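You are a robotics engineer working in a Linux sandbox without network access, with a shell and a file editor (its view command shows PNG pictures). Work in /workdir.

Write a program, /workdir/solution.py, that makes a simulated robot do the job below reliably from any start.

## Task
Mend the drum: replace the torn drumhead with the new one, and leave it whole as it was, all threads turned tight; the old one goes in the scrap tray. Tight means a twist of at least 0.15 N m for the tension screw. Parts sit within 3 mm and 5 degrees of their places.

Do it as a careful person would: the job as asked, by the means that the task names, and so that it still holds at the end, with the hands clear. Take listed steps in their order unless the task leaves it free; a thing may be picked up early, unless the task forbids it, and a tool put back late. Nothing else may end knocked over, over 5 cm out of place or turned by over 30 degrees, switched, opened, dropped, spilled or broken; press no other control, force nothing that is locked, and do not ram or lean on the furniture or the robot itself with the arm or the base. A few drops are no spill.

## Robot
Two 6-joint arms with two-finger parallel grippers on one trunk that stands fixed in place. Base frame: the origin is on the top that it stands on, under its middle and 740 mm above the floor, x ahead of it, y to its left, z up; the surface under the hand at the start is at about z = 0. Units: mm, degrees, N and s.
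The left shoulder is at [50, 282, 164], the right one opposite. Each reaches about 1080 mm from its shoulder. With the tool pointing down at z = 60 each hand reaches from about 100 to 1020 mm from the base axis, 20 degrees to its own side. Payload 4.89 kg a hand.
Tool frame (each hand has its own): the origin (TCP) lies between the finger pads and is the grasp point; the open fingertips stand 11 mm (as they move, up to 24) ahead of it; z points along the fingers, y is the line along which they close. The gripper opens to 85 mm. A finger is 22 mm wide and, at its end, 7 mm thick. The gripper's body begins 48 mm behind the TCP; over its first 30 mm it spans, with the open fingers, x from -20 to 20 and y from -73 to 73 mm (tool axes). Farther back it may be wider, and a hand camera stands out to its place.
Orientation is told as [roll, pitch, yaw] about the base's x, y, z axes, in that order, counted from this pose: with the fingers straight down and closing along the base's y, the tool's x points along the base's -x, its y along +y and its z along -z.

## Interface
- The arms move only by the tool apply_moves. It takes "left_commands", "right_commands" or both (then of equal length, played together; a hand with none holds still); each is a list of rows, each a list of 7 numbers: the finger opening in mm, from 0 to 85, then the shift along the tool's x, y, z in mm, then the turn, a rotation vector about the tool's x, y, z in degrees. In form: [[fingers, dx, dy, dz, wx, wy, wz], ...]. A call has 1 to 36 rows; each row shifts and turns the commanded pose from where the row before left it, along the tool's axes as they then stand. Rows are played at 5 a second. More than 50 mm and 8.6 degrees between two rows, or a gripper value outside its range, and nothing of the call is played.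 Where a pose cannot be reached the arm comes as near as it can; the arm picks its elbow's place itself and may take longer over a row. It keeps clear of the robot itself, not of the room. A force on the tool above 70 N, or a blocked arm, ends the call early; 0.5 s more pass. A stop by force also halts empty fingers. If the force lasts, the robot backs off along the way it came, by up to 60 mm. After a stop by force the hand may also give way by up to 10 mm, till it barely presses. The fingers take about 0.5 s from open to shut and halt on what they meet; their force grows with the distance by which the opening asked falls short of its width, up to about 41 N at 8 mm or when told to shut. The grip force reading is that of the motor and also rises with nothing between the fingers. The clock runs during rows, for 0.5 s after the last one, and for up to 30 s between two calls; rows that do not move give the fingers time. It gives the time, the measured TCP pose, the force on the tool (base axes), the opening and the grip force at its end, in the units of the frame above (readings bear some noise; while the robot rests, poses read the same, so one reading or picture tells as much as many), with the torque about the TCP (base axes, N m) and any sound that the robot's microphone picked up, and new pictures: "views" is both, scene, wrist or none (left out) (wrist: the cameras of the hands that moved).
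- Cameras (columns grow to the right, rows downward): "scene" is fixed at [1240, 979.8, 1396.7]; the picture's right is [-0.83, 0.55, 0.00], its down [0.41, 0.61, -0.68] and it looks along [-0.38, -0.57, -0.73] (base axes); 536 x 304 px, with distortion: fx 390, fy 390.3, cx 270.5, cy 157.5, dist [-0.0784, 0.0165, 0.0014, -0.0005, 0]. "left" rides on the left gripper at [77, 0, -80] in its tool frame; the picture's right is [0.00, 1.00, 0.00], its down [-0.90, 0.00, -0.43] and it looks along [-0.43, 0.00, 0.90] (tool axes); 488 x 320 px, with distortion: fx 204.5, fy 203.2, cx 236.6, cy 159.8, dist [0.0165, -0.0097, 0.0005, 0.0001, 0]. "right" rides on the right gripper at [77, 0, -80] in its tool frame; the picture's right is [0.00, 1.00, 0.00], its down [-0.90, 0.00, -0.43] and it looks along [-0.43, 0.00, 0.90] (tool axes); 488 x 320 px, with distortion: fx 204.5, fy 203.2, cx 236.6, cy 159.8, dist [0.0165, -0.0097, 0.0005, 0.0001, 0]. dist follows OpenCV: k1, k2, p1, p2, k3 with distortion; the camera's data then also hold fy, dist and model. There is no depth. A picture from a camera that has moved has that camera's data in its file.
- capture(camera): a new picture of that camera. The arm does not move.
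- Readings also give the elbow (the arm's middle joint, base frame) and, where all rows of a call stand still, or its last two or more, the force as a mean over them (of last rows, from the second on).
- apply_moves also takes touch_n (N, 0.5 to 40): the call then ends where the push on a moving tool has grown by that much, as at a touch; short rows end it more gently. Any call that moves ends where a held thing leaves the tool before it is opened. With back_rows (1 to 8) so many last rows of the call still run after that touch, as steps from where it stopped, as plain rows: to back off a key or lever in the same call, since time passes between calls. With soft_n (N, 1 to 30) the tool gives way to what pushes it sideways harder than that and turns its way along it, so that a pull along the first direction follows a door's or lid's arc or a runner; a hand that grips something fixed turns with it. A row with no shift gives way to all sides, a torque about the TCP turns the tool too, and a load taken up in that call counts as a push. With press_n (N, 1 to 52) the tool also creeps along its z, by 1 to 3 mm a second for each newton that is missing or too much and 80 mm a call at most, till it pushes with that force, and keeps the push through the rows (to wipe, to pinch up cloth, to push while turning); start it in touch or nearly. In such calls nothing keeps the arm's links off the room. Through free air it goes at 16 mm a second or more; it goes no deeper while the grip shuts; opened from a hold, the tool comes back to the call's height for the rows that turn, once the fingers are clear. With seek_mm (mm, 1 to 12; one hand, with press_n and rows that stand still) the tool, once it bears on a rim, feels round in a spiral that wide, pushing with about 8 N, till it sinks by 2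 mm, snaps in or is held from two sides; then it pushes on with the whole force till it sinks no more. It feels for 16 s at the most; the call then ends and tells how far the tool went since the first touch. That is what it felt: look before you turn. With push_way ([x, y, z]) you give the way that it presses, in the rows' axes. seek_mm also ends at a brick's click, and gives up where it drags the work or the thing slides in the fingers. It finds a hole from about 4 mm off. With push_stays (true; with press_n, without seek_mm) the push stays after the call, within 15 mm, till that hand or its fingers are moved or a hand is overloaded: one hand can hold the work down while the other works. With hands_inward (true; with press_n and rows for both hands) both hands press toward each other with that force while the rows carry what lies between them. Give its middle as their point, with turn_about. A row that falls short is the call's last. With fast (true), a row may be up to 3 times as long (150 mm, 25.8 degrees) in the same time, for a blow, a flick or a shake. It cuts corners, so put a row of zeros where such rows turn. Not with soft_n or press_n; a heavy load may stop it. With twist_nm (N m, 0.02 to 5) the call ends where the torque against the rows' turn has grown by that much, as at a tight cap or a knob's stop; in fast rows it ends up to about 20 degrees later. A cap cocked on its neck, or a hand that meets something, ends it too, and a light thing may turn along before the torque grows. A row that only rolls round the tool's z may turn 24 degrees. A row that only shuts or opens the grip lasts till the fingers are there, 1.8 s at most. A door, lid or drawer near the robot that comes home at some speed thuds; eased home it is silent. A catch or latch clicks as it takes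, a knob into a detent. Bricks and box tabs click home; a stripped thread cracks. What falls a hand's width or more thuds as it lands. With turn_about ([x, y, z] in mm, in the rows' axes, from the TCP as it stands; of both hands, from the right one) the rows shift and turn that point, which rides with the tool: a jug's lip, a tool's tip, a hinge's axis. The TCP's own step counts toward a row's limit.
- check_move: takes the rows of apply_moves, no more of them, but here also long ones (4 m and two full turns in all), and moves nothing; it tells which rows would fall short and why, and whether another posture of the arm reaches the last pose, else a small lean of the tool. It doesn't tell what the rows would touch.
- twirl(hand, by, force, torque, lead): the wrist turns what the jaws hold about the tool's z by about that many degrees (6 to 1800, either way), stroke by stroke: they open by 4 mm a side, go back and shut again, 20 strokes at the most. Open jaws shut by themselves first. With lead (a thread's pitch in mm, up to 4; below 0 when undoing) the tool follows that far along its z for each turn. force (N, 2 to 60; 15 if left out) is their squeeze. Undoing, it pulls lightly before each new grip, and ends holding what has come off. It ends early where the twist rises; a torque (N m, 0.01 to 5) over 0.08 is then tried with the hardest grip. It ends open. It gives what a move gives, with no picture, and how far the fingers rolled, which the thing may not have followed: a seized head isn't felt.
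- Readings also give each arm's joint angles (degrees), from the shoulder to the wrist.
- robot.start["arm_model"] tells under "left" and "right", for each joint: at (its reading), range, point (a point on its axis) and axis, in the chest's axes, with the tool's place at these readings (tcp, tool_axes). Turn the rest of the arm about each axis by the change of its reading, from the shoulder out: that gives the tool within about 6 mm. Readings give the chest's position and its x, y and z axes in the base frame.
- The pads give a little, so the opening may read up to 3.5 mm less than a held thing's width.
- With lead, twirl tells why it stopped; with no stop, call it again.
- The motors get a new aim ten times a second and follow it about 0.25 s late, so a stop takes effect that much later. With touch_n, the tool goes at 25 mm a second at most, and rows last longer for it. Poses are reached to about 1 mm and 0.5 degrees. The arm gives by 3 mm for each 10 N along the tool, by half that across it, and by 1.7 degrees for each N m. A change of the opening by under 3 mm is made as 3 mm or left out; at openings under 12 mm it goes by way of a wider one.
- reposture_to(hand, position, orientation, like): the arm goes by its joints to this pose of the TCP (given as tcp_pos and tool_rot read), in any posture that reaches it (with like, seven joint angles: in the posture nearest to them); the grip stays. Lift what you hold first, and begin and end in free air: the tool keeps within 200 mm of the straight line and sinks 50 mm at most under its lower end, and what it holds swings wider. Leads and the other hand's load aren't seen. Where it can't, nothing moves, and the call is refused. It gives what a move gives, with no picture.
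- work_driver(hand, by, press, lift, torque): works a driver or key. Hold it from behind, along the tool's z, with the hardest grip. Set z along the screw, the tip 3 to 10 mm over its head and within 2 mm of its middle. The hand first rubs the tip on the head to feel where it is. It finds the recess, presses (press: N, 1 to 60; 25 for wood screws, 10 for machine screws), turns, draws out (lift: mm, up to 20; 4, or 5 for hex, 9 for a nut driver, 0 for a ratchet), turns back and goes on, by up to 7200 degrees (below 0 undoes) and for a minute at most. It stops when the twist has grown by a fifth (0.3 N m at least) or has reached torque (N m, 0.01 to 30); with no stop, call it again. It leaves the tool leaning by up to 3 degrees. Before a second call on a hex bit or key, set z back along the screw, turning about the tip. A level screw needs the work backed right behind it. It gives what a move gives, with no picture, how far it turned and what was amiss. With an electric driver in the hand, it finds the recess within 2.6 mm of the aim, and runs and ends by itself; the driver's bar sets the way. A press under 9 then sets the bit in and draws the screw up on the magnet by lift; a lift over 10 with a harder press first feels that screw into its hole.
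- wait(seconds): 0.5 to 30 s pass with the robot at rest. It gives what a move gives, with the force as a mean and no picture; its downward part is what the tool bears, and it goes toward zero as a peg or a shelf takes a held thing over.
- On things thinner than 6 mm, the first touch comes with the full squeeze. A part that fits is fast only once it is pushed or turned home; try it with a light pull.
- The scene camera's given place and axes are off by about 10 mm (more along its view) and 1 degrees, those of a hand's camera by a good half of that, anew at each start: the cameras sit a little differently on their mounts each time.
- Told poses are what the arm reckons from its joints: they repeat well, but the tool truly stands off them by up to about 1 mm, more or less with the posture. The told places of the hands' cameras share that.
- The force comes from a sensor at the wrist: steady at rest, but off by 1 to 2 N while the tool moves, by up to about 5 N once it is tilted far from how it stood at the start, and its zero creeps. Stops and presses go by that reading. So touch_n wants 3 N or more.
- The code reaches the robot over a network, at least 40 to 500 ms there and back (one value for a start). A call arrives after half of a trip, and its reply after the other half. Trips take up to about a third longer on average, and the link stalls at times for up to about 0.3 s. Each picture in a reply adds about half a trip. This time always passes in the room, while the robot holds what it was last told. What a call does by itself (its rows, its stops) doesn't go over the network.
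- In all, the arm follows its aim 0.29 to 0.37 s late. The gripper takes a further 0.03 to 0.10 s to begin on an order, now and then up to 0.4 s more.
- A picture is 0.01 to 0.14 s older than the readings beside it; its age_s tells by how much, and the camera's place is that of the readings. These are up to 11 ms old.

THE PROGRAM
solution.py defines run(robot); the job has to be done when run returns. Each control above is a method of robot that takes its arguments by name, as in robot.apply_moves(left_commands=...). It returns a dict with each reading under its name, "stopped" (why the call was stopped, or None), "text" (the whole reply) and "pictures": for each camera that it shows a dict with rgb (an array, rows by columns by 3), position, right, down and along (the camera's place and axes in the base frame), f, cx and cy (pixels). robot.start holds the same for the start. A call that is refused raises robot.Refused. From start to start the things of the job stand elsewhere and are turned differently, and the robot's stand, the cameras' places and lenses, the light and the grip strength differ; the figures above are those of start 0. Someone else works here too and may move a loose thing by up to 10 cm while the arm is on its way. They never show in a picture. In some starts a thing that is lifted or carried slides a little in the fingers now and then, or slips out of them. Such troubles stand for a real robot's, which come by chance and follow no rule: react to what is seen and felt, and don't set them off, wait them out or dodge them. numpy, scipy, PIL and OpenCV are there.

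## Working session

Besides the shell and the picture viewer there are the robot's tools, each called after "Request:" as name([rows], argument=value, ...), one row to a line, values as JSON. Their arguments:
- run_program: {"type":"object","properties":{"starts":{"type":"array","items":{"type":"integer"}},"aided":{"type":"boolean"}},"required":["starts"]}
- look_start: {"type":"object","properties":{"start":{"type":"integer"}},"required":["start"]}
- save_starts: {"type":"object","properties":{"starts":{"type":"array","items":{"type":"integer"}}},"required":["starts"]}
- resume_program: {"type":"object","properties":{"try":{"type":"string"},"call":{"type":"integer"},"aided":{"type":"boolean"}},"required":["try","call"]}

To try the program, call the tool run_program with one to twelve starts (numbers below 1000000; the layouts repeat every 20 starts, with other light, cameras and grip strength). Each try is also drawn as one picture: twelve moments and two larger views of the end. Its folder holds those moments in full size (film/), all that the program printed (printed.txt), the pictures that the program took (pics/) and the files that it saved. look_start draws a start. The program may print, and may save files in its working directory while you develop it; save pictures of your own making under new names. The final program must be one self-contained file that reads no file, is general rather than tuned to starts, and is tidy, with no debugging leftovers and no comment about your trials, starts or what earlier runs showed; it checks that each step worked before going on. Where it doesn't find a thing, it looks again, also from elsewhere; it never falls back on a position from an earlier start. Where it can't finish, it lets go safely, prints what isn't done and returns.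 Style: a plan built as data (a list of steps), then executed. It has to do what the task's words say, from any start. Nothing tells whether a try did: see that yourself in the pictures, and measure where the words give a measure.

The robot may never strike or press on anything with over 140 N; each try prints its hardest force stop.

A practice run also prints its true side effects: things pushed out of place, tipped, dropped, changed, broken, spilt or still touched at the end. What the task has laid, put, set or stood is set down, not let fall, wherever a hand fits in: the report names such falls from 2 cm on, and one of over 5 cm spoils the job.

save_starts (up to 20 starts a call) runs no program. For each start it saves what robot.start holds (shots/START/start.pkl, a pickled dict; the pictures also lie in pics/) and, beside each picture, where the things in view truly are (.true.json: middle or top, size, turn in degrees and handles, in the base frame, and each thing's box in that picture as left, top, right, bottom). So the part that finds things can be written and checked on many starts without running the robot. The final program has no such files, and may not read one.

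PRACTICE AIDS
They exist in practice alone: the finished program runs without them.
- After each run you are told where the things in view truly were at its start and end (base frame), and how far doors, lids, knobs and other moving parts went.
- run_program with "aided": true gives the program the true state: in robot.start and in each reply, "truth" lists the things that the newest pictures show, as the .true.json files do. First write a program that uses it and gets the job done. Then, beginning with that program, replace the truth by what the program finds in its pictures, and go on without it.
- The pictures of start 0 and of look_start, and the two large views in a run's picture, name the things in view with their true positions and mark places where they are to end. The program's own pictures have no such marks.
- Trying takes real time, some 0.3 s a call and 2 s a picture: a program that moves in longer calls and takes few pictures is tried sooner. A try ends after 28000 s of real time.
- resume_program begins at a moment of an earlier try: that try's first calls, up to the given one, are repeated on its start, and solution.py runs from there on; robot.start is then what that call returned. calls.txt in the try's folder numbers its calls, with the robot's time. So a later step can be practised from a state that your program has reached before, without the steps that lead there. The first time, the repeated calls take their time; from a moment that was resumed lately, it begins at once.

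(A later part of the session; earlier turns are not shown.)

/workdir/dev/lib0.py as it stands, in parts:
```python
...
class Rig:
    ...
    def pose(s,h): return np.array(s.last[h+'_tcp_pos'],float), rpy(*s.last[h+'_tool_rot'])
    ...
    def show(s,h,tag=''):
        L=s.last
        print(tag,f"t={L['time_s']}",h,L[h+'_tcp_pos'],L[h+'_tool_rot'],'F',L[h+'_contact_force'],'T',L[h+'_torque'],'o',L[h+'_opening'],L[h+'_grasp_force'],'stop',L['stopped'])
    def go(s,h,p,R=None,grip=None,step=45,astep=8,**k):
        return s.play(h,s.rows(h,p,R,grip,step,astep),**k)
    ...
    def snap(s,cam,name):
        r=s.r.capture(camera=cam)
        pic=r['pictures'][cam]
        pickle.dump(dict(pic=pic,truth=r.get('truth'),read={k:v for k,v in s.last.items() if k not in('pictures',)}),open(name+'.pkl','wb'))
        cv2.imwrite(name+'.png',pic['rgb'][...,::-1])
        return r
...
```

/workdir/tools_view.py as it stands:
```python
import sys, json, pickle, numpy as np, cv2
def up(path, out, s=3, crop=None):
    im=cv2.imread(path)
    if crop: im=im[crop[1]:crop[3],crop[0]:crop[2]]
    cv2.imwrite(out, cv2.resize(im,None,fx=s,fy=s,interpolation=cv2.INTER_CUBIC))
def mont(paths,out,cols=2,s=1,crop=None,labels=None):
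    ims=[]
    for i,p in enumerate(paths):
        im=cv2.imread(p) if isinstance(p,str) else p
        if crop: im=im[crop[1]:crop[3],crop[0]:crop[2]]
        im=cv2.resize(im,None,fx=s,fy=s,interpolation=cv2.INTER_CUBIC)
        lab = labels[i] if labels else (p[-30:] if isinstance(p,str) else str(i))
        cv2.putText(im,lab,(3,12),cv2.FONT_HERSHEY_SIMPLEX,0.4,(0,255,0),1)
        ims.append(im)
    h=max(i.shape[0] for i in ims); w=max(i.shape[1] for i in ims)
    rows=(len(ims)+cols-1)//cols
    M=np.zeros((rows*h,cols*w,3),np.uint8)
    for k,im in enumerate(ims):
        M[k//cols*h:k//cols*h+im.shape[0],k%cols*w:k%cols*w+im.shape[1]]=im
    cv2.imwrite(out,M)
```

View /workdir/v/a.png

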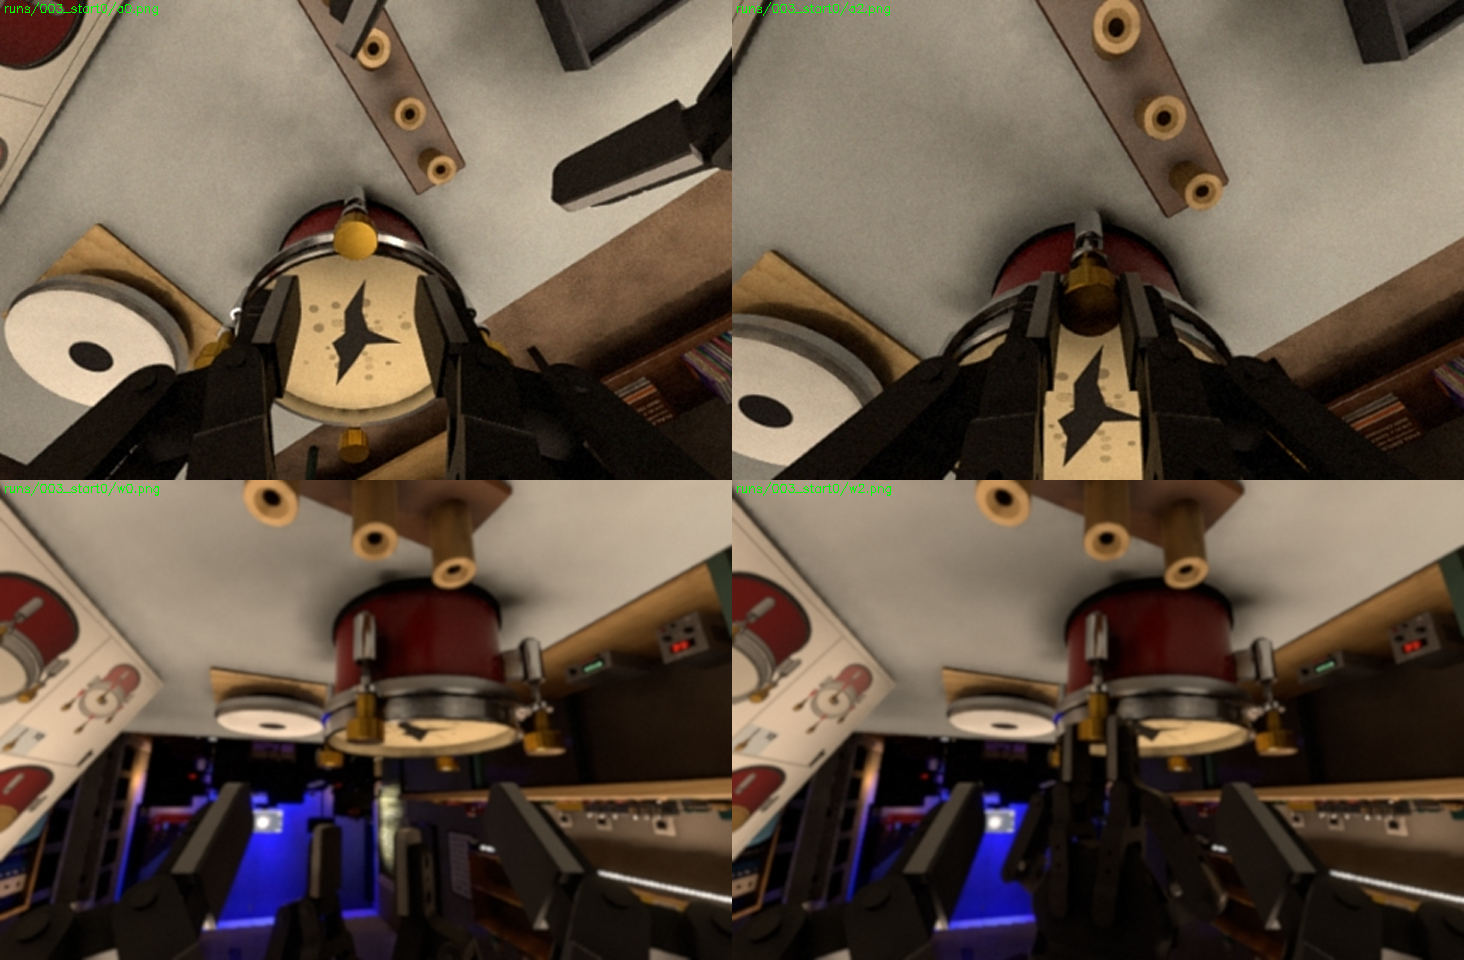

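View /workdir/v/b.png

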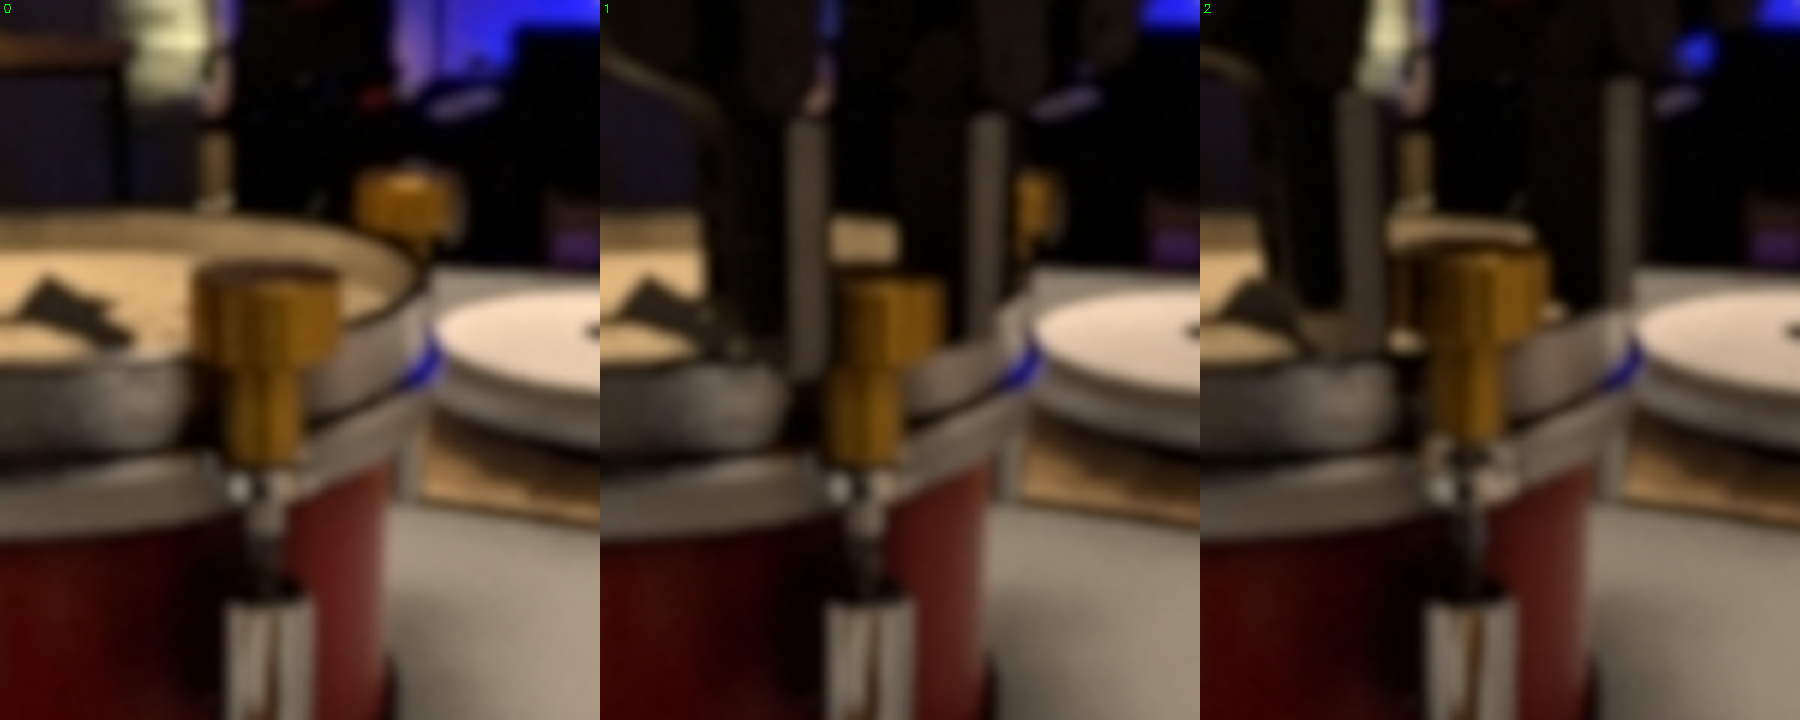

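```bash
cd /workdir; cat > dev/e3.py <<'EOF'
def brief(r,h):
    print('   ',[l for l in r['text'].split('\n') if not l.startswith(('left_','right_','chest','time'))], {k:r[k] for k in r if k not in('text','pictures','truth') and not k.startswith(('left_','right_','chest'))})
def run(robot):
    g=Rig(robot); h='right'
    for k in range(4):
        g.last=robot.twirl(hand=h,by=-720,force=20,lead=-1.0); g.show(h); brief(g.last,h)
        r=g.snap('left',f'w3_{k}'); print([t for t in r['truth'] if 'screw' in t['name']][0])
        if g.last[h+'_opening']<28: break
    g.grip[h]=0
    p,R=g.pose(h)
    g.go(h,p+[0,0,50],step=5)
    r=g.snap('left',f'w4'); print([t for t in r['truth'] if 'screw' in t['name']][0])
    g.snap(h,'a4')
EOF
cat dev/lib0.py dev/e3.py > solution.py; tail -3 runs/003_start0/calls.txt
```

```text
31 126.6 s capture
32 160.9 s twirl
33 161.0 s capture
```

Request:
resume_program(try="runs/003_start0", call=32, aided=true)

```text
start 0: the program ran to its end; ended at 308 s after 9 calls; force stops 1, the hardest at 70 N; side effects: tom thumb screw0 is still touched; picture: runs/004_start0/film.png
truly, at the start (base frame, mm): small drum middle [576.0, -76.0, 50.0], turned 91.0 degrees; new drumhead middle [446.0, -312.0, 40.0], turned 84.0 degrees; drum hoop middle [576.0, -76.0, 102.0], turned 91.0 degrees; tension screw middle [506.0, -9.0, 94.0], turned 91.0 degrees; tension screw middle [509.0, -145.0, 94.0], turned 91.0 degrees; tension screw middle [645.0, -142.0, 94.0], turned 91.0 degrees; tension screw middle [642.0, -6.0, 94.0], turned 91.0 degrees; torn drumhead middle [576.0, -76.0, 92.0], turned 91.0 degrees; scrap tray top [468.0, 286.0, 5.0], turned 83.0 degrees; scrap tray middle [468.0, 286.0, 14.0], turned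 83.0 degrees; screw stand middle [466.0, 64.0, 23.0], turned 81.0 degrees; drumhead stand middle [446.0, -312.0, 24.0], turned 84.0 degrees
truly, at the end (base frame, mm): small drum middle [575.0, -76.0, 50.0], turned 91.0 degrees; new drumhead middle [446.0, -312.0, 40.0], turned 84.0 degrees; drum hoop middle [574.0, -75.0, 102.0], turned 91.0 degrees; tension screw middle [506.0, -9.0, 158.0], turned 75.0 degrees; tension screw middle [508.0, -145.0, 94.0], turned 91.0 degrees; tension screw middle [644.0, -142.0, 94.0], turned 91.0 degrees; tension screw middle [642.0, -7.0, 94.0], turned 91.0 degrees; torn drumhead middle [574.0, -75.0, 92.0], turned 91.0 degrees; scrap tray top [468.0, 286.0, 5.0], turned 83.0 degrees; screw stand middle [466.0, 64.0, 23.0], turned 81.0 degrees; scrap tray middle [468.0, 286.0, 14.0], turned 83.0 degrees; drum leaflet middle [200.0, -75.0, 133.0], turned 90.0 degrees; drumhead stand middle [446.0, -312.0, 24.0], turned 84.0 degrees
 t=220.6 right [506.9, -8.8, 144.1] [1.8, -0.4, 135.2] F [0.0, 0.5, 0.0] T [-0.07, -0.01, 0.02] o 36.0 0.0 stop None
    ['fingers rolled: -720.0', 'strokes: 5'] {'stopped': None, 'time_s': 220.6, 'fingers rolled': -720.0, 'strokes': 5}
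{'name': 'tension screw', 'centre': [506.0, -9.0, 100.0], 'size': [25.0, 25.0, 67.0], 'yaw': 91.0, 'tilt': 0, 'foot_top_z': [66.0, 133.0]}
 t=286.7 right [507.2, -8.4, 146.6] [2.3, 1.5, 80.0] F [0.2, 0.3, 0.1] T [-0.02, 0.03, 0.01] o 36.4 0.1 stop None
    ['fingers rolled: -468.0', 'strokes: 7'] {'stopped': None, 'time_s': 286.7, 'fingers rolled': -468.0, 'strokes': 7}
{'name': 'tension screw', 'centre': [506.0, -9.0, 100.0], 'size': [25.0, 25.0, 67.0], 'yaw': 166.0, 'tilt': 0, 'foot_top_z': [66.0, 133.0]}
 t=304.9 right [507.8, -7.2, 150.1] [0.7, -2.2, -179.9] F [0.3, -0.2, -0.4] T [0.04, 0.05, 0.0] o 24.0 40.6 stop the force on the tool passed its limit at 70 N (the readings are from after the stop); the commanded pose is now the measured one
    ['stops so far: 1, the hardest at 70 N', 'stopped: the force on the tool passed its limit at 70 N (the readings are from after the stop); the commanded pose is now the measured one', 'fingers rolled: -280.0', 'strokes: 3'] {'stopped': 'the force on the tool passed its limit at 70 N (the readings are from after the stop); the commanded pose is now the measured one', 'time_s': 304.9, 'stops so far': '1, the hardest at 70 N', 'fingers rolled': -280.0, 'strokes': 3}
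{'name': 'tension screw', 'centre': [506.0, -8.0, 108.0], 'size': [25.0, 25.0, 67.0], 'yaw': 75.0, 'tilt': 5, 'foot_top_z': [73.0, 143.0]}
 t=307.8 right [507.3, -8.0, 200.4] [0.7, -2.2, -179.9] F [0.2, 0.1, -0.8] T [0.0, 0.03, 0.0] o 24.0 40.6 stop None
{'name': 'tension screw', 'centre': [506.0, -9.0, 158.0], 'size': [25.0, 25.0, 67.0], 'yaw': 75.0, 'tilt': 5, 'foot_top_z': [123.0, 193.0]}
```

```bash
cd /workdir; r=runs/004_start0; python3 -c "
from tools_view import *
r='$r/'
mont([cv2.imread(r+n+'.png')[::-1,::-1] for n in ['w3_1','w3_2','w4']],'v/b.png',3,5,(200,60,300,220))
up(r+'a4.png','v/a.png',5,(150,90,330,260))
"
```

```text
(no output)
```

View /workdir/v/b.png

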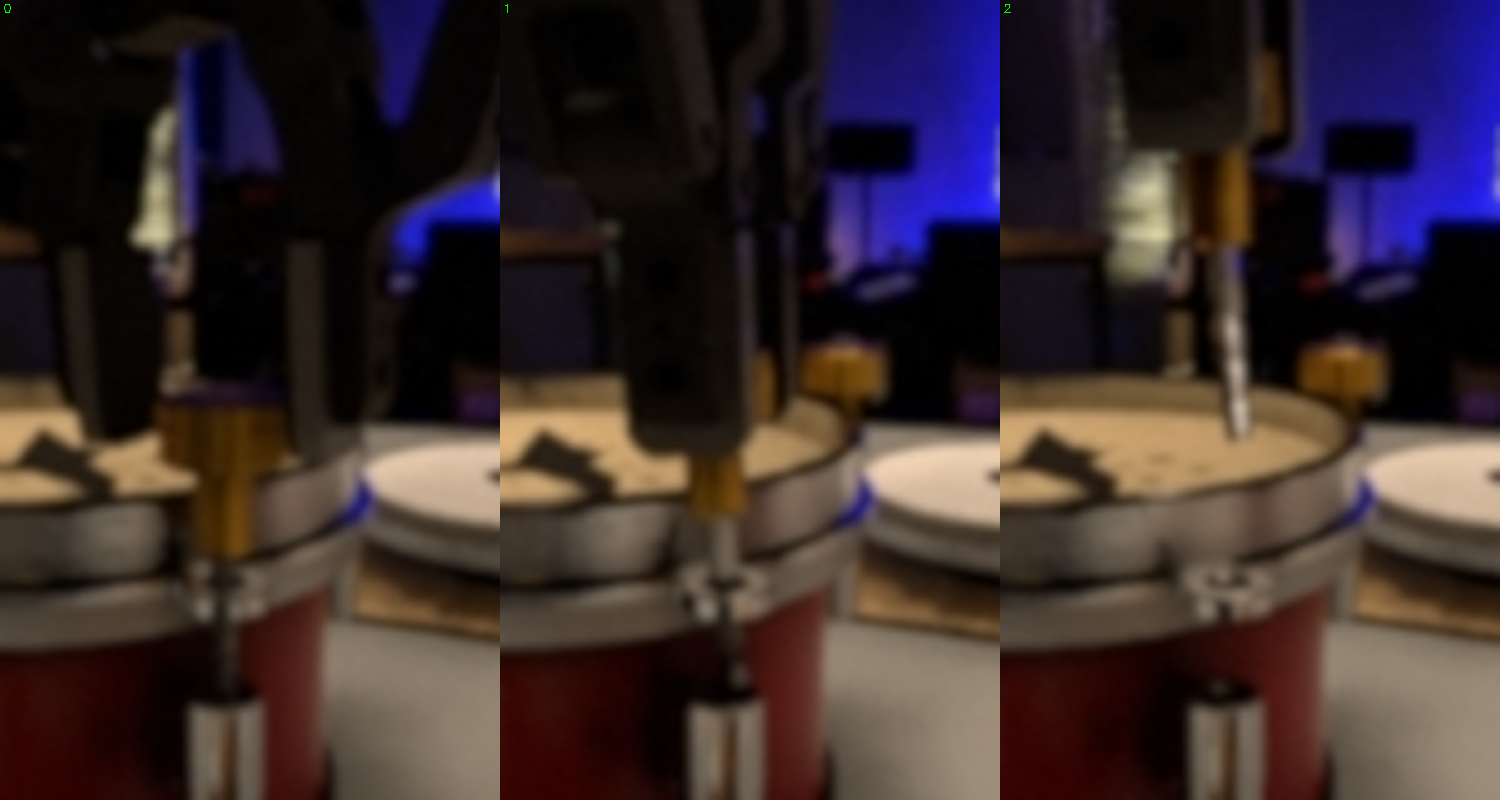

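View /workdir/v/a.png

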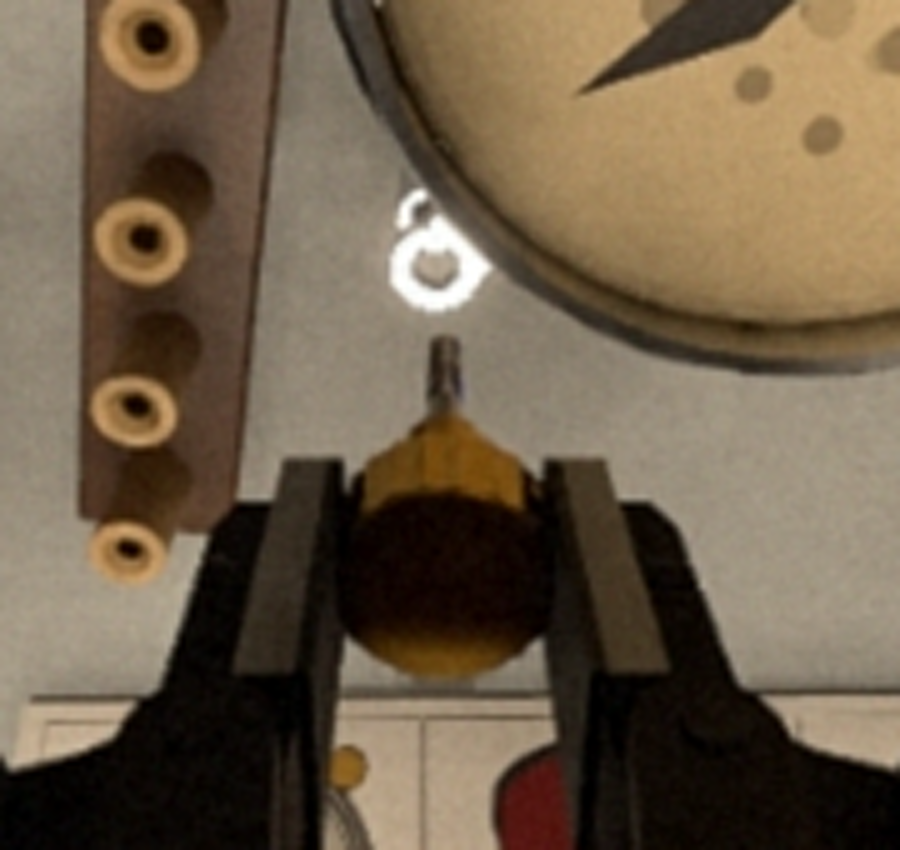

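```bash
cd /workdir; cat > dev/kin.py <<'EOF'
import numpy as np, json, pickle
def truth(i):
    out={}
    for cam in ('scene','left','right'):
        for t in json.load(open(f'/workdir/shots/{i}/pics/000_{cam}.true.json'))['things']:
            if 'centre' in t:
                if t['name']=='tension screw': out.setdefault('screws',set()).add(tuple(t['centre']))
                else: out[t['name']]=t
    return out
def arm(h,p,tz=(0,0,-1)):
    # tool-down posture; returns capsules
    sg=1 if h=='right' else -1
    b=np.array([60,-420*sg,164.])
    d=np.array(p[:2])-b[:2]; r=np.linalg.norm(d)
    az=np.arctan2(d[1],d[0])-sg*np.arcsin(134/r)
    u=np.array([np.cos(az),np.sin(az),0]); n=sg*np.array([-np.sin(az),np.cos(az),0]); z=np.array([0,0,1.])
    s=np.sqrt(r*r-134**2)-100; hz=p[2]+242-164; L=np.hypot(s,hz)
    if L>815: return None
    el=np.arctan2(hz,s)+np.arccos((425**2+L*L-392**2)/(2*425*L))
    e=b+425*(np.cos(el)*u+np.sin(el)*z); w=b+s*u+hz*z
    caps=[(b+138*n,b+138*n+(e-b)*400/425,50),(e+27*n,e+147*n,55),(e+7*n,w+7*n,38),(w-13*n,w+127*n,40),(w+124*n+0*u,w+134*n+110*u,40),(w+134*n+100*u+20*z,np.array(p)+90*z,42)]
    return caps,np.degrees(az),np.degrees(el),L
def leaf_pts(c,yaw=90):
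    a=np.radians(yaw-90); u=np.array([np.cos(a),np.sin(a),0]); v=np.array([-np.sin(a),np.cos(a),0])
    return np.array([np.array([c[0],c[1],0])+u*(96-150*t)+v*w+[0,0,265*t] for t in np.linspace(0,1,20) for w in np.linspace(-210,210,43)])
def dist(caps,P):
    o=[]
    for a,b,r in caps:
        t=np.clip((P-a)@(b-a)/((b-a)@(b-a)),0,1); o.append(np.linalg.norm(P-a-t[:,None]*(b-a),axis=1).min()-r)
    return np.array(o)
if __name__=='__main__':
  for i in range(20):
    T=truth(i)
    ly=T['drum leaflet']['centre'][1] if 'drum leaflet' in T else None
    P=leaf_pts([200,ly if ly is not None else T['scrap tray']['centre'][1]-355])
    def cl(h,p):
        a=arm(h,p)
        if a is None: return 'XXXX'
        d=dist(a[0],P); return f'{d.min():4.0f}'
    st=T['screw stand']; a=np.radians(st['yaw']-90); u=np.array([np.cos(a),np.sin(a),0])
    c=np.array(st['centre']); c[2]=88
    tr=np.array(T['scrap tray']['centre']); tr[2]=28; ty=T['scrap tray']['yaw']
    dg=lambda a:np.array([np.cos(np.radians(a)),np.sin(np.radians(a)),0])
    nh=np.array(T['new drumhead']['centre']); nh[2]=48
    dr=np.array(T['small drum']['centre']); dr[2]=100
    print(i,ly,'R stand',[cl('right',c+k*u) for k in(-75,75)],'L screws',[cl('left',[s[0],s[1],140]) for s in T['screws']],'R tray',[cl('right',tr-94*dg(a)) for a in(ty-45,90,ty+45)],'L new',[cl('left',nh+90*dg(a)) for a in(50,90,130)],'L drum',cl('left',dr+90*dg(T['small drum']['yaw'])))
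EOF
python3 dev/kin.py | tr -d "',"
python3 -c "
import pickle
d=pickle.load(open('runs/002_start1/d3_3.pkl','rb'));print(d['read']['text'])"
```

```text
0 None R stand [  94   48] L screws [  81   41  126   98] R tray [  71   50   25] L new [  43   76   92] L drum   99
1 None R stand [  68   17] L screws [XXXX   87  -12   37] R tray [  67   53   11] L new [  61   94   75] L drum   65
2 -75.0 R stand [  93   47] L screws [  13  118   69   81] R tray [  70   50   20] L new [  58   91   77] L drum   91
3 -60.0 R stand [  72   20] L screws [  93  111  147  156] R tray [  79   59   33] L new [  35   69   86] L drum  126
4 -86.0 R stand [  45  -11] L screws [ 103   72   31  121] R tray [  74   56   21] L new [  53   88   91] L drum   93
5 8.0 R stand [  83   23] L screws [  27   81   40   87] R tray [  60   39    5] L new [  47   71   89] L drum   56
6 None R stand [  82   30] L screws [ 102  112  171  163] R tray [  73   54   26] L new [  49   87   95] L drum  132
7 -111.0 R stand [  94   49] L screws [ 131   87   20   84] R tray [  77   60   30] L new [  36   77   90] L drum  106
8 -152.0 R stand [  66   15] L screws [  74  166  158   91] R tray [  74   61   26] L new [  50   94   74] L drum  164
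9 -29.0 R stand [  85   30] L screws [ 103   49   95   55] R tray [  56   41  -26] L new [  59   85  102] L drum   68
10 -25.0 R stand [  54   -6] L screws [  20   72  100   56] R tray [  59   41   -8] L new [  57   85   69] L drum   73
11 None R stand [  87   36] L screws [ 151  113   72  110] R tray [  73   58   20] L new [  53   86   95] L drum  128
12 -98.0 R stand [  97   50] L screws [ 139  146  157   98] R tray [  65   55    3] L new [  50   86  100] L drum  156
13 None R stand [  77   25] L screws [ 107   61    3   64] R tray [  71   54   17] L new [  45   78   80] L drum   81
14 -88.0 R stand [  97   49] L screws [ 137   85  148   79] R tray [  74   55   25] L new [  55   90   75] L drum  105
15 -75.0 R stand [  79   29] L screws [ 150  131   99   67] R tray [  74   53   27] L new [  48   81   97] L drum  119
16 -82.0 R stand [  80   29] L screws [ 160  129  117   81] R tray [  74   57   23] L new [  32   70   85] L drum  133
17 None R stand [  79   31] L screws [  79   66  130  128] R tray [  68   51   12] L new [  30   64   81] L drum   96
18 -43.0 R stand [  81   31] L screws [XXXX   62 XXXX   22] R tray [  72   52   24] L new [  43   75   73] L drum   46
19 None R stand [  76   25] L screws [  94  133   86   38] R tray [  76   58   27] L new [  64   98   85] L drum  111
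time_s: 35.3
left_tcp_pos: [499.6, 199.7, 300.9]
left_tool_rot: [0.0, -0.3, 0.0]
left_contact_force: [-0.3, -0.6, -0.4]
left_torque: [0.09, -0.05, -0.01]
left_opening: 85.1
left_grasp_force: 0.1
left_joint angles: [10.8, -2.3, 0.0, 99.1, 97.1, 90.1, 10.8]
left_elbow: [42.0, 416.1, 589.1]
right_tcp_pos: [653.0, -94.6, 276.5]
right_tool_rot: [-0.9, -48.9, -105.2]
right_contact_force: [0.2, -0.7, -0.4]
right_torque: [0.05, 0.05, -0.07]
right_opening: 85.1
right_grasp_force: 0.1
right_joint angles: [28.3, 54.2, 0.0, 23.3, 38.6, 122.3, 145.6]
right_elbow: [360.1, -249.8, 412.8]
right hand out of reach, approached as far as the arm can: row 3 (row 3: joint 3 at its end (1 is at the shoulder); short by 28.0 mm and 4.0 degrees)
right joints allow a turn about the tool's z of: [30.0, -320.0]
the right upper arm leant on something, up to 74 N
chest position: [-0.1, 0.1, 164.2]
chest axes: [[1.0, 0.0, 0.0005], [0.0, 1.0, -0.0004], [-0.0005, 0.0004, 1.0]]
hardest press of base, trunk or arm so far: 72 N
stops so far: 2
stopped in row 3 (right hand): the arm was blocked (upper arm on something outside); the commanded pose is now the measured one
```

```bash
cd /workdir; cat > dev/cam.py <<'EOF'
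import numpy as np, cv2, pickle
def K(p): return np.array([[p['f'],0,p['cx']],[0,p.get('fy',p['f']),p['cy']],[0,0,1.]])
def Rm(p): return np.array([p['right'],p['down'],p['along']])
def proj(p,X):
    X=np.atleast_2d(np.array(X,float)); Y=(X-p['position'])@Rm(p).T
    return cv2.projectPoints(Y,np.zeros(3),np.zeros(3),K(p),np.array(p['dist'],float))[0][:,0]
def back(p,uv,z):
    n=cv2.undistortPoints(np.array(uv,float).reshape(-1,1,2),K(p),np.array(p['dist'],float))[:,0]
    d=np.c_[n,np.ones(len(n))]@Rm(p)
    return p['position']+d*((z-p['position'][2])/d[:,2])[:,None]
def ortho(p,c,z,half,res):
    g=np.arange(-half,half,res); X,Y=np.meshgrid(g,g,indexing='ij')
    uv=proj(p,np.c_[c[0]+X.ravel(),c[1]+Y.ravel(),np.full(X.size,z)]).reshape(len(g),len(g),2).astype(np.float32)
    return cv2.remap(p['rgb'][...,::-1].copy(),uv[...,0],uv[...,1],cv2.INTER_CUBIC)
def load(f): return pickle.load(open(f,'rb'))['pic']
EOF
python3 -c "
import sys; sys.path.insert(0,'dev')
from cam import *
p=load('runs/002_start1/leaf1.pkl')
P=back(p,np.array([[497,204],[570,255],[639,301],[703,344]])/3-1/3,42); print(P,np.linalg.norm(np.diff(P,axis=0),axis=1),P.mean(0))
p=load('runs/002_start1/d1.pkl')
print(back(p,[[100,170.5],[400,170.5]],0))
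for i in (0,2,10):
  p=pickle.load(open(f'shots/{i}/start.pkl','rb'))['pictures']['scene']
  im=ortho(p,[400,0],0,800,3); cv2.imwrite(f'v/o{i}.png',im)
from tools_view import *
mont([f'v/o{i}.png' for i in (0,2,10)],'v/a.png',3)
"
```

```text
[[617.81475157  87.03496395  42.        ]
 [573.70626468  69.9648275   42.        ]
 [529.94178928  51.84396282  42.        ]
 [486.36651724  34.01579081  42.        ]] [47.29638649 47.3676582  47.08129194] [551.9573307   60.71488627  42.        ]
[[ 720.67056441 -480.79700166    0.        ]
 [ 721.22706002   81.47291871    0.        ]]
```

View /workdir/v/a.png

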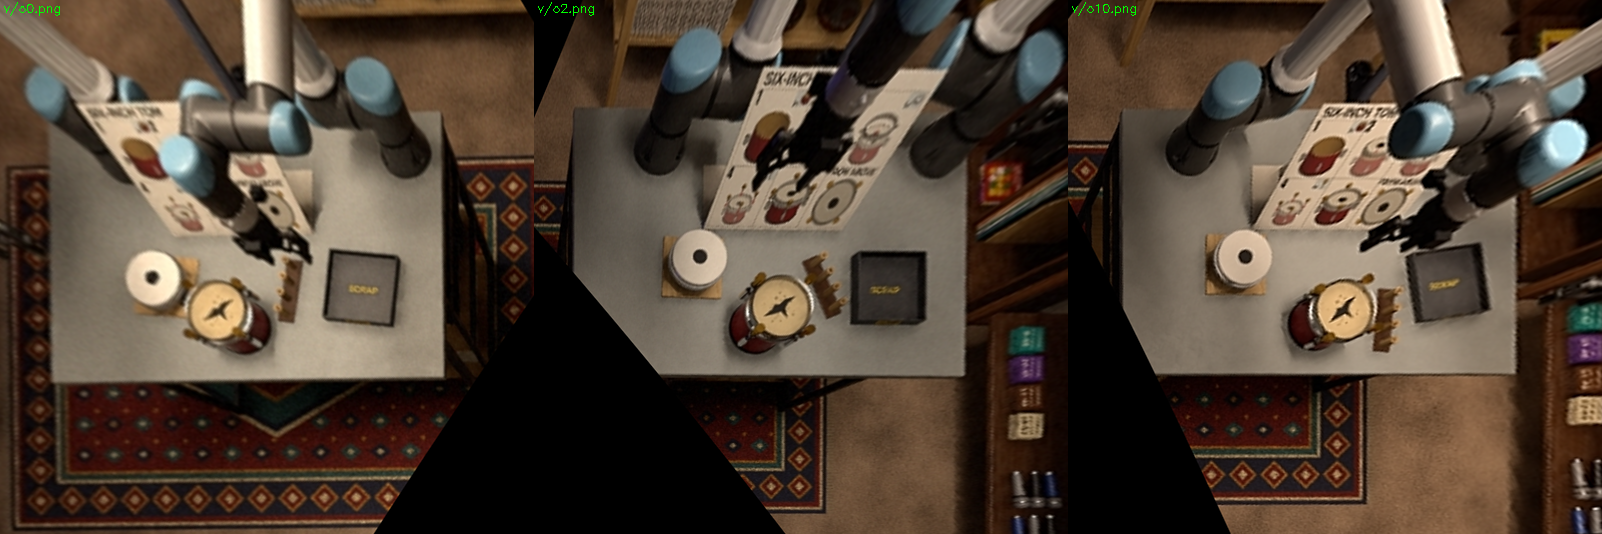

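```bash
cd /workdir; cat > dev/lib1.py <<'EOF'
import numpy as np, cv2, pickle, time
from scipy.spatial.transform import Rotation as Rot
R0=np.diag([-1.,1.,-1.]); UP=np.array([0,0,1.])
def rpy(r=0,p=0,y=0): return Rot.from_euler('xyz',[r,p,y],degrees=True).as_matrix()@R0
def Rz(a): return Rot.from_euler('z',a,degrees=True).as_matrix()
def dirv(a): return np.array([np.cos(np.radians(a)),np.sin(np.radians(a)),0])
def wrap(a,m=360): return (a+m/2)%m-m/2
def at(p,z): return np.array([p[0],p[1],z],float)
class Hand:
    def __init__(s,rig,name):
        s.rig=rig; s.name=name; s.sg=1 if name=='right' else -1
        s.sync(); s.grip=min(85,rig.last[name+'_opening'])
        if rig.last[name+'_grasp_force']>5: s.grip=0
    def read(s,k): return s.rig.last[s.name+'_'+k]
    @property
    def pos(s): return np.array(s.read('tcp_pos'),float)
    @property
    def rot(s): return rpy(*s.read('tool_rot'))
    @property
    def force(s): return np.array(s.rig.last.get(s.name+'_mean force',s.read('contact_force')),float)
    @property
    def q6(s): return s.read('joint angles')[6]
    @property
    def yaw(s):
        q=s.read('joint angles'); y=s.sg*(q[0]-q[6]); return y+wrap(s.read('tool_rot')[2]-y)
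    def mid_yaw(s,p):
        d=np.array(p[:2])-[60,-420*s.sg]
        return np.degrees(np.arctan2(d[1],d[0])-s.sg*np.arcsin(134/np.linalg.norm(d)))
    def fit_yaw(s,p,yaw): m=s.mid_yaw(p); return m+wrap(yaw-m)
    def sync(s): s.p=s.pos; s.R=s.rot; s.y=s.yaw
    def advance(s,rows):
        for r in rows:
            s.p=s.p+s.R@np.array(r[1:4]); s.R=s.R@Rot.from_rotvec(r[4:7],degrees=True).as_matrix(); s.grip=r[0]; s.y-=r[6]
        e=Rot.from_matrix(s.R@R0).as_euler('xyz',degrees=True); s.y+=wrap(e[2]-s.y)
    def rows(s,way,grip=None,step=45,astep=8.2):
        # way: list of (p,yaw[,roll,pitch])
        grip=s.grip if grip is None else grip
        out=[]; p,R=s.p,s.R; e=np.array([*Rot.from_matrix(R@R0).as_euler('xyz',degrees=True)[:2],s.y])
        for w in way:
            p1=np.array(w[0],float); e1=np.array([*(w[2] if len(w)>2 else (0,0)),e[2] if w[1] is None else w[1]],float)
            n=int(max(1,np.ceil(np.linalg.norm(p1-p)/step),np.ceil(np.linalg.norm(e1-e)/astep)))
            p0=p
            for i in range(1,n+1):
                pn=p0+(p1-p0)*i/n; Rn=rpy(*(e+(e1-e)*i/n))
                out.append([grip,*(R.T@(pn-p)),*Rot.from_matrix(R.T@Rn).as_rotvec(degrees=True)]); p,R=pn,Rn
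            e=e1
        return out
    def roll_rows(s,by,grip=None,per=23):
        n=int(max(1,np.ceil(abs(by)/per))); return [[s.grip if grip is None else grip,0,0,0,0,0,-by/n]]*n
    def play(s,rows,**k): return s.rig.play({s:rows},**k)
    def go(s,p,yaw=None,tilt=(0,0),grip=None,step=45,**k): return s.play(s.rows([(p,yaw,tilt)],grip,step),**k)
    def roll(s,yaw,**k): return s.play(s.roll_rows(yaw-s.y),**k)
    def fingers(s,g,n=1): return s.play([[g,0,0,0,0,0,0]]*n)
    def show(s,tag=''):
        L=s.rig.last; h=s.name
        print(f"#{s.rig.n} {tag} t={L['time_s']} {h[0]}",L[h+'_tcp_pos'],L[h+'_tool_rot'],'err',np.round(s.pos-s.p,1).tolist(),'F',np.round(s.force,1).tolist(),'T',L[h+'_torque'],'o',L[h+'_opening'],L[h+'_grasp_force'],*extra(L))
def extra(L): return [l[:150] for l in L['text'].split('\n') if not l.startswith(('left_','right_','chest','time'))]
class Rig:
    def __init__(s,robot):
        s.r=robot; s.last=robot.start; s.n=0; s.L=Hand(s,'left'); s.R=Hand(s,'right'); s.T={}; s.note(robot.start)
    def note(s,r):
        new={}
        for t in r.get('truth') or []:
            if 'centre' in t: new.setdefault(t['name'],[]).append(t)
        s.T.update(new)
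    def play(s,plan,**k):
        n=max(len(r) for r in plan.values())
        plan={h:[[float(x) for x in r] for r in rows+[[rows[-1][0],0,0,0,0,0,0]]*(n-len(rows))] for h,rows in plan.items()}
        for i in range(0,n,36):
            s.last=s.r.apply_moves(**{h.name+'_commands':rows[i:i+36] for h,rows in plan.items()},**k); s.n+=1
            cut=bool(s.last['stopped']) or 'out of reach' in s.last['text'] or 'measured one' in s.last['text']
            for h,rows in plan.items():
                h.advance(rows[i:i+36])
                if cut: h.sync()
                h.show()
            if cut: return False
        return True
    def snap(s,cam,name,show=None):
        cam=getattr(cam,'name',cam)
        r=s.r.capture(camera=cam); s.n+=1; s.note(r)
        pic=r['pictures'][cam]
        pickle.dump(dict(pic=pic,truth=r.get('truth'),read={k:v for k,v in s.last.items() if k not in('pictures',)}),open(name+'.pkl','wb'))
        cv2.imwrite(name+'.png',pic['rgb'][...,::-1])
        if show: print(name,[(t['name'],t['centre'],t['yaw'],t['tilt']) for t in r['truth'] if 'centre' in t and any(w in t['name'] for w in show)])
        return r
CAMP=np.array([77.,0,-80]); CAMD=np.array([-0.431,0,0.902])
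def look_pose(target,dist,yaw,tilt):
    R=rpy(0,-(tilt-25.5),yaw)
    return np.array(target)-dist*(R@CAMD)-R@CAMP,yaw,(0,-(tilt-25.5))
EOF
cat > dev/e4.py <<'EOF'
def unscrew(g,h,s,hole,syaw,k):
    m=h.mid_yaw(s)
    h.go(at(s,210),h.y,grip=40); h.roll(m-75)
    h.go(at(s,140.5),step=20)
    h.fingers(0,2); h.fingers(36,1); h.roll(m-165)
    z=140.5
    for i in range(9):
        ok=h.play([[0,0,0,0,0,0,0]]*2+h.roll_rows(330,0)+[[0,0,0,-0.9,0,0,0]]+[[0,0,0,0,0,0,0]]*3)
        z+=0.9
        if i>=5:
            h.play([[0,0,0,-2,0,0,0]]+[[0,0,0,0,0,0,0]]*3)
            if h.force[2]>-2.5: break
            h.play([[0,0,0,2,0,0,0]])
        h.play([[36,0,0,0,0,0,0]]*2+h.roll_rows(-330,36))
    h.go(at(h.p,200),step=10,touch_n=8)
    g.snap(h,f'out{k}',['tension','small'])
    y=h.fit_yaw(hole,syaw)
    h.roll(y); h.go(at(hole,200)); h.go(at(hole,138)); g.snap(h,f'over{k}',['tension'])
    h.go(at(hole,75),touch_n=4)
    g.snap(h,f'in{k}',['tension'])
    h.fingers(36,2); h.go(at(hole,150)); g.snap(h,f'left{k}',['tension']); h.go(at(hole,230))
def run(robot):
    g=Rig(robot)
    st=g.T['screw stand'][0]; u=dirv(st['yaw']-90)
    holes=[at(st['centre'],45)+u*k for k in(-70,-70/3,70/3,70)]
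    sc=sorted([np.array(t['centre']) for t in g.T['tension screw']],key=lambda p:p[1])
    g.play({g.L:g.L.rows([([450,330,300],0)]),g.R:g.R.rows([([500,-350,300],0)])})
    for k in range(4):
        h=g.R if k<2 else g.L
        if k==2: g.R.go([500,-400,300],0)
        unscrew(g,h,sc[k],holes[k],st['yaw']-180,k)
    g.L.go([450,330,300],0)
EOF
cat dev/lib1.py dev/e4.py > solution.py
```

```text
(no output)
```

Request:
run_program(starts=[0], aided=true)

```text
start 0: the program ran to its end; ended at 352 s after 131 calls; force stops 0; side effects: none; picture: runs/005_start0/film.png
truly, at the start (base frame, mm): small drum middle [576.0, -76.0, 50.0], turned 91.0 degrees; new drumhead middle [446.0, -312.0, 40.0], turned 84.0 degrees; drum hoop middle [576.0, -76.0, 102.0], turned 91.0 degrees; tension screw middle [506.0, -9.0, 94.0], turned 91.0 degrees; tension screw middle [509.0, -145.0, 94.0], turned 91.0 degrees; tension screw middle [645.0, -142.0, 94.0], turned 91.0 degrees; tension screw middle [642.0, -6.0, 94.0], turned 91.0 degrees; torn drumhead middle [576.0, -76.0, 92.0], turned 91.0 degrees; scrap tray top [468.0, 286.0, 5.0], turned 83.0 degrees; scrap tray middle [468.0, 286.0, 14.0], turned 83.0 degrees; screw stand middle [466.0, 64.0, 23.0], turned 81.0 degrees; drumhead stand middle [446.0, -312.0, 24.0], turned 84.0 degrees
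truly, at the end (base frame, mm): small drum middle [536.0, -58.0, 50.0], turned 92.0 degrees; new drumhead middle [446.0, -312.0, 40.0], turned 84.0 degrees; drum hoop middle [536.0, -58.0, 102.0], turned 91.0 degrees; tension screw middle [466.0, 8.0, 94.0], turned 92.0 degrees; tension screw middle [396.0, 81.0, 41.0], turned -41.0 degrees; tension screw middle [439.0, -13.0, 34.0], turned 18.0 degrees; tension screw middle [602.0, 12.0, 94.0], turned 92.0 degrees; torn drumhead middle [536.0, -58.0, 92.0], turned 91.0 degrees; scrap tray top [468.0, 286.0, 5.0], turned 83.0 degrees; scrap tray middle [468.0, 286.0, 14.0], turned 83.0 degrees; drumhead stand middle [446.0, -312.0, 24.0], turned 84.0 degrees; screw stand middle [466.0, 68.0, 23.0], turned 80.0 degrees
.01] o 0.0 33.4 left joints allow a turn about the tool's z of: [340.0, -10.0]
out3 [('small drum', [536.0, -58.0, 50.0], 92.0, 0), ('tension screw', [466.0, 8.0, 94.0], 92.0, 0), ('tension screw', [396.0, 81.0, 41.0], -41.0, 2), ('tension screw', [439.0, -13.0, 34.0], 18.0, 180), ('tension screw', [602.0, 12.0, 94.0], 92.0, 0)]
#121  t=338.1 l [641.4, -7.0, 200.6] [0.0, -0.1, -99.5] err [-0.6, -1.0, 0.6] F [-0.5, -0.2, 0.6] T [0.02, -0.07, 0.0] o 0.0 33.4 left joints allow a turn about the tool's z of: [100.0, -240.0]
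#122  t=339.4 l [534.9, 52.8, 201.3] [0.2, -0.2, -99.3] err [-0.2, -0.2, 1.3] F [-0.4, -0.9, 0.5] T [0.14, -0.06, 0.01] o 0.0 32.6 left joints allow a turn about the tool's z of: [100.0, -250.0]
#123  t=340.5 l [535.0, 52.9, 138.5] [0.0, -0.1, -99.3] err [-0.1, -0.1, 0.5] F [-0.4, -0.2, -0.1] T [0.02, -0.04, 0.01] o 0.0 32.6 left joints allow a turn about the tool's z of: [100.0, -250.0]
over3 [('tension screw', [466.0, 8.0, 94.0], 92.0, 0), ('tension screw', [396.0, 81.0, 41.0], -41.0, 2), ('tension screw', [439.0, -13.0, 34.0], 18.0, 180), ('tension screw', [602.0, 12.0, 94.0], 92.0, 0)]
#125  t=343.9 l [535.6, 52.5, 75.9] [0.0, -0.1, -99.3] err [0.5, -0.5, 0.9] F [-0.9, -0.1, 0.3] T [0.0, -0.12, 0.01] o 0.0 32.9 left joints allow a turn about the tool's z of: [100.0, -250.0]
in3 [('tension screw', [466.0, 8.0, 94.0], 92.0, 0), ('tension screw', [396.0, 81.0, 41.0], -41.0, 2), ('tension screw', [439.0, -13.0, 34.0], 18.0, 180), ('tension screw', [602.0, 12.0, 94.0], 92.0, 0)]
#127  t=345.6 l [535.5, 52.5, 75.9] [0.0, -0.1, -99.3] err [0.4, -0.5, 0.9] F [-0.7, -0.0, 0.6] T [-0.03, -0.11, 0.02] o 36.0 0.1 left joints allow a turn about the tool's z of: [100.0, -250.0]
#128  t=346.8 l [535.2, 52.7, 150.6] [0.1, -0.1, -99.3] err [0.1, -0.3, 0.6] F [-0.5, -1.2, 0.0] T [0.16, -0.07, -0.01] o 36.0 0.1 left joints allow a turn about the tool's z of: [100.0, -250.0]
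left3 [('tension screw', [466.0, 8.0, 94.0], 92.0, 0), ('tension screw', [396.0, 81.0, 41.0], -41.0, 2), ('tension screw', [439.0, -13.0, 34.0], 18.0, 180), ('tension screw', [602.0, 12.0, 94.0], 92.0, 0)]
#130  t=348.1 l [534.8, 53.0, 230.6] [0.1, -0.1, -99.3] err [-0.3, -0.0, 0.6] F [-0.3, -0.4, 0.1] T [0.05, -0.04, 0.0] o 36.0 0.1 left joints allow a turn about the tool's z of: [100.0, -250.0]
#131  t=351.5 l [450.0, 330.0, 300.7] [0.0, -0.1, 0.1] err [0.0, -0.0, 0.7] F [-0.9, -0.5, 0.9] T [0.08, -0.14, 0.01] o 36.0 0.1 left joints allow a turn about the tool's z of: [160.0, -180.0]
```

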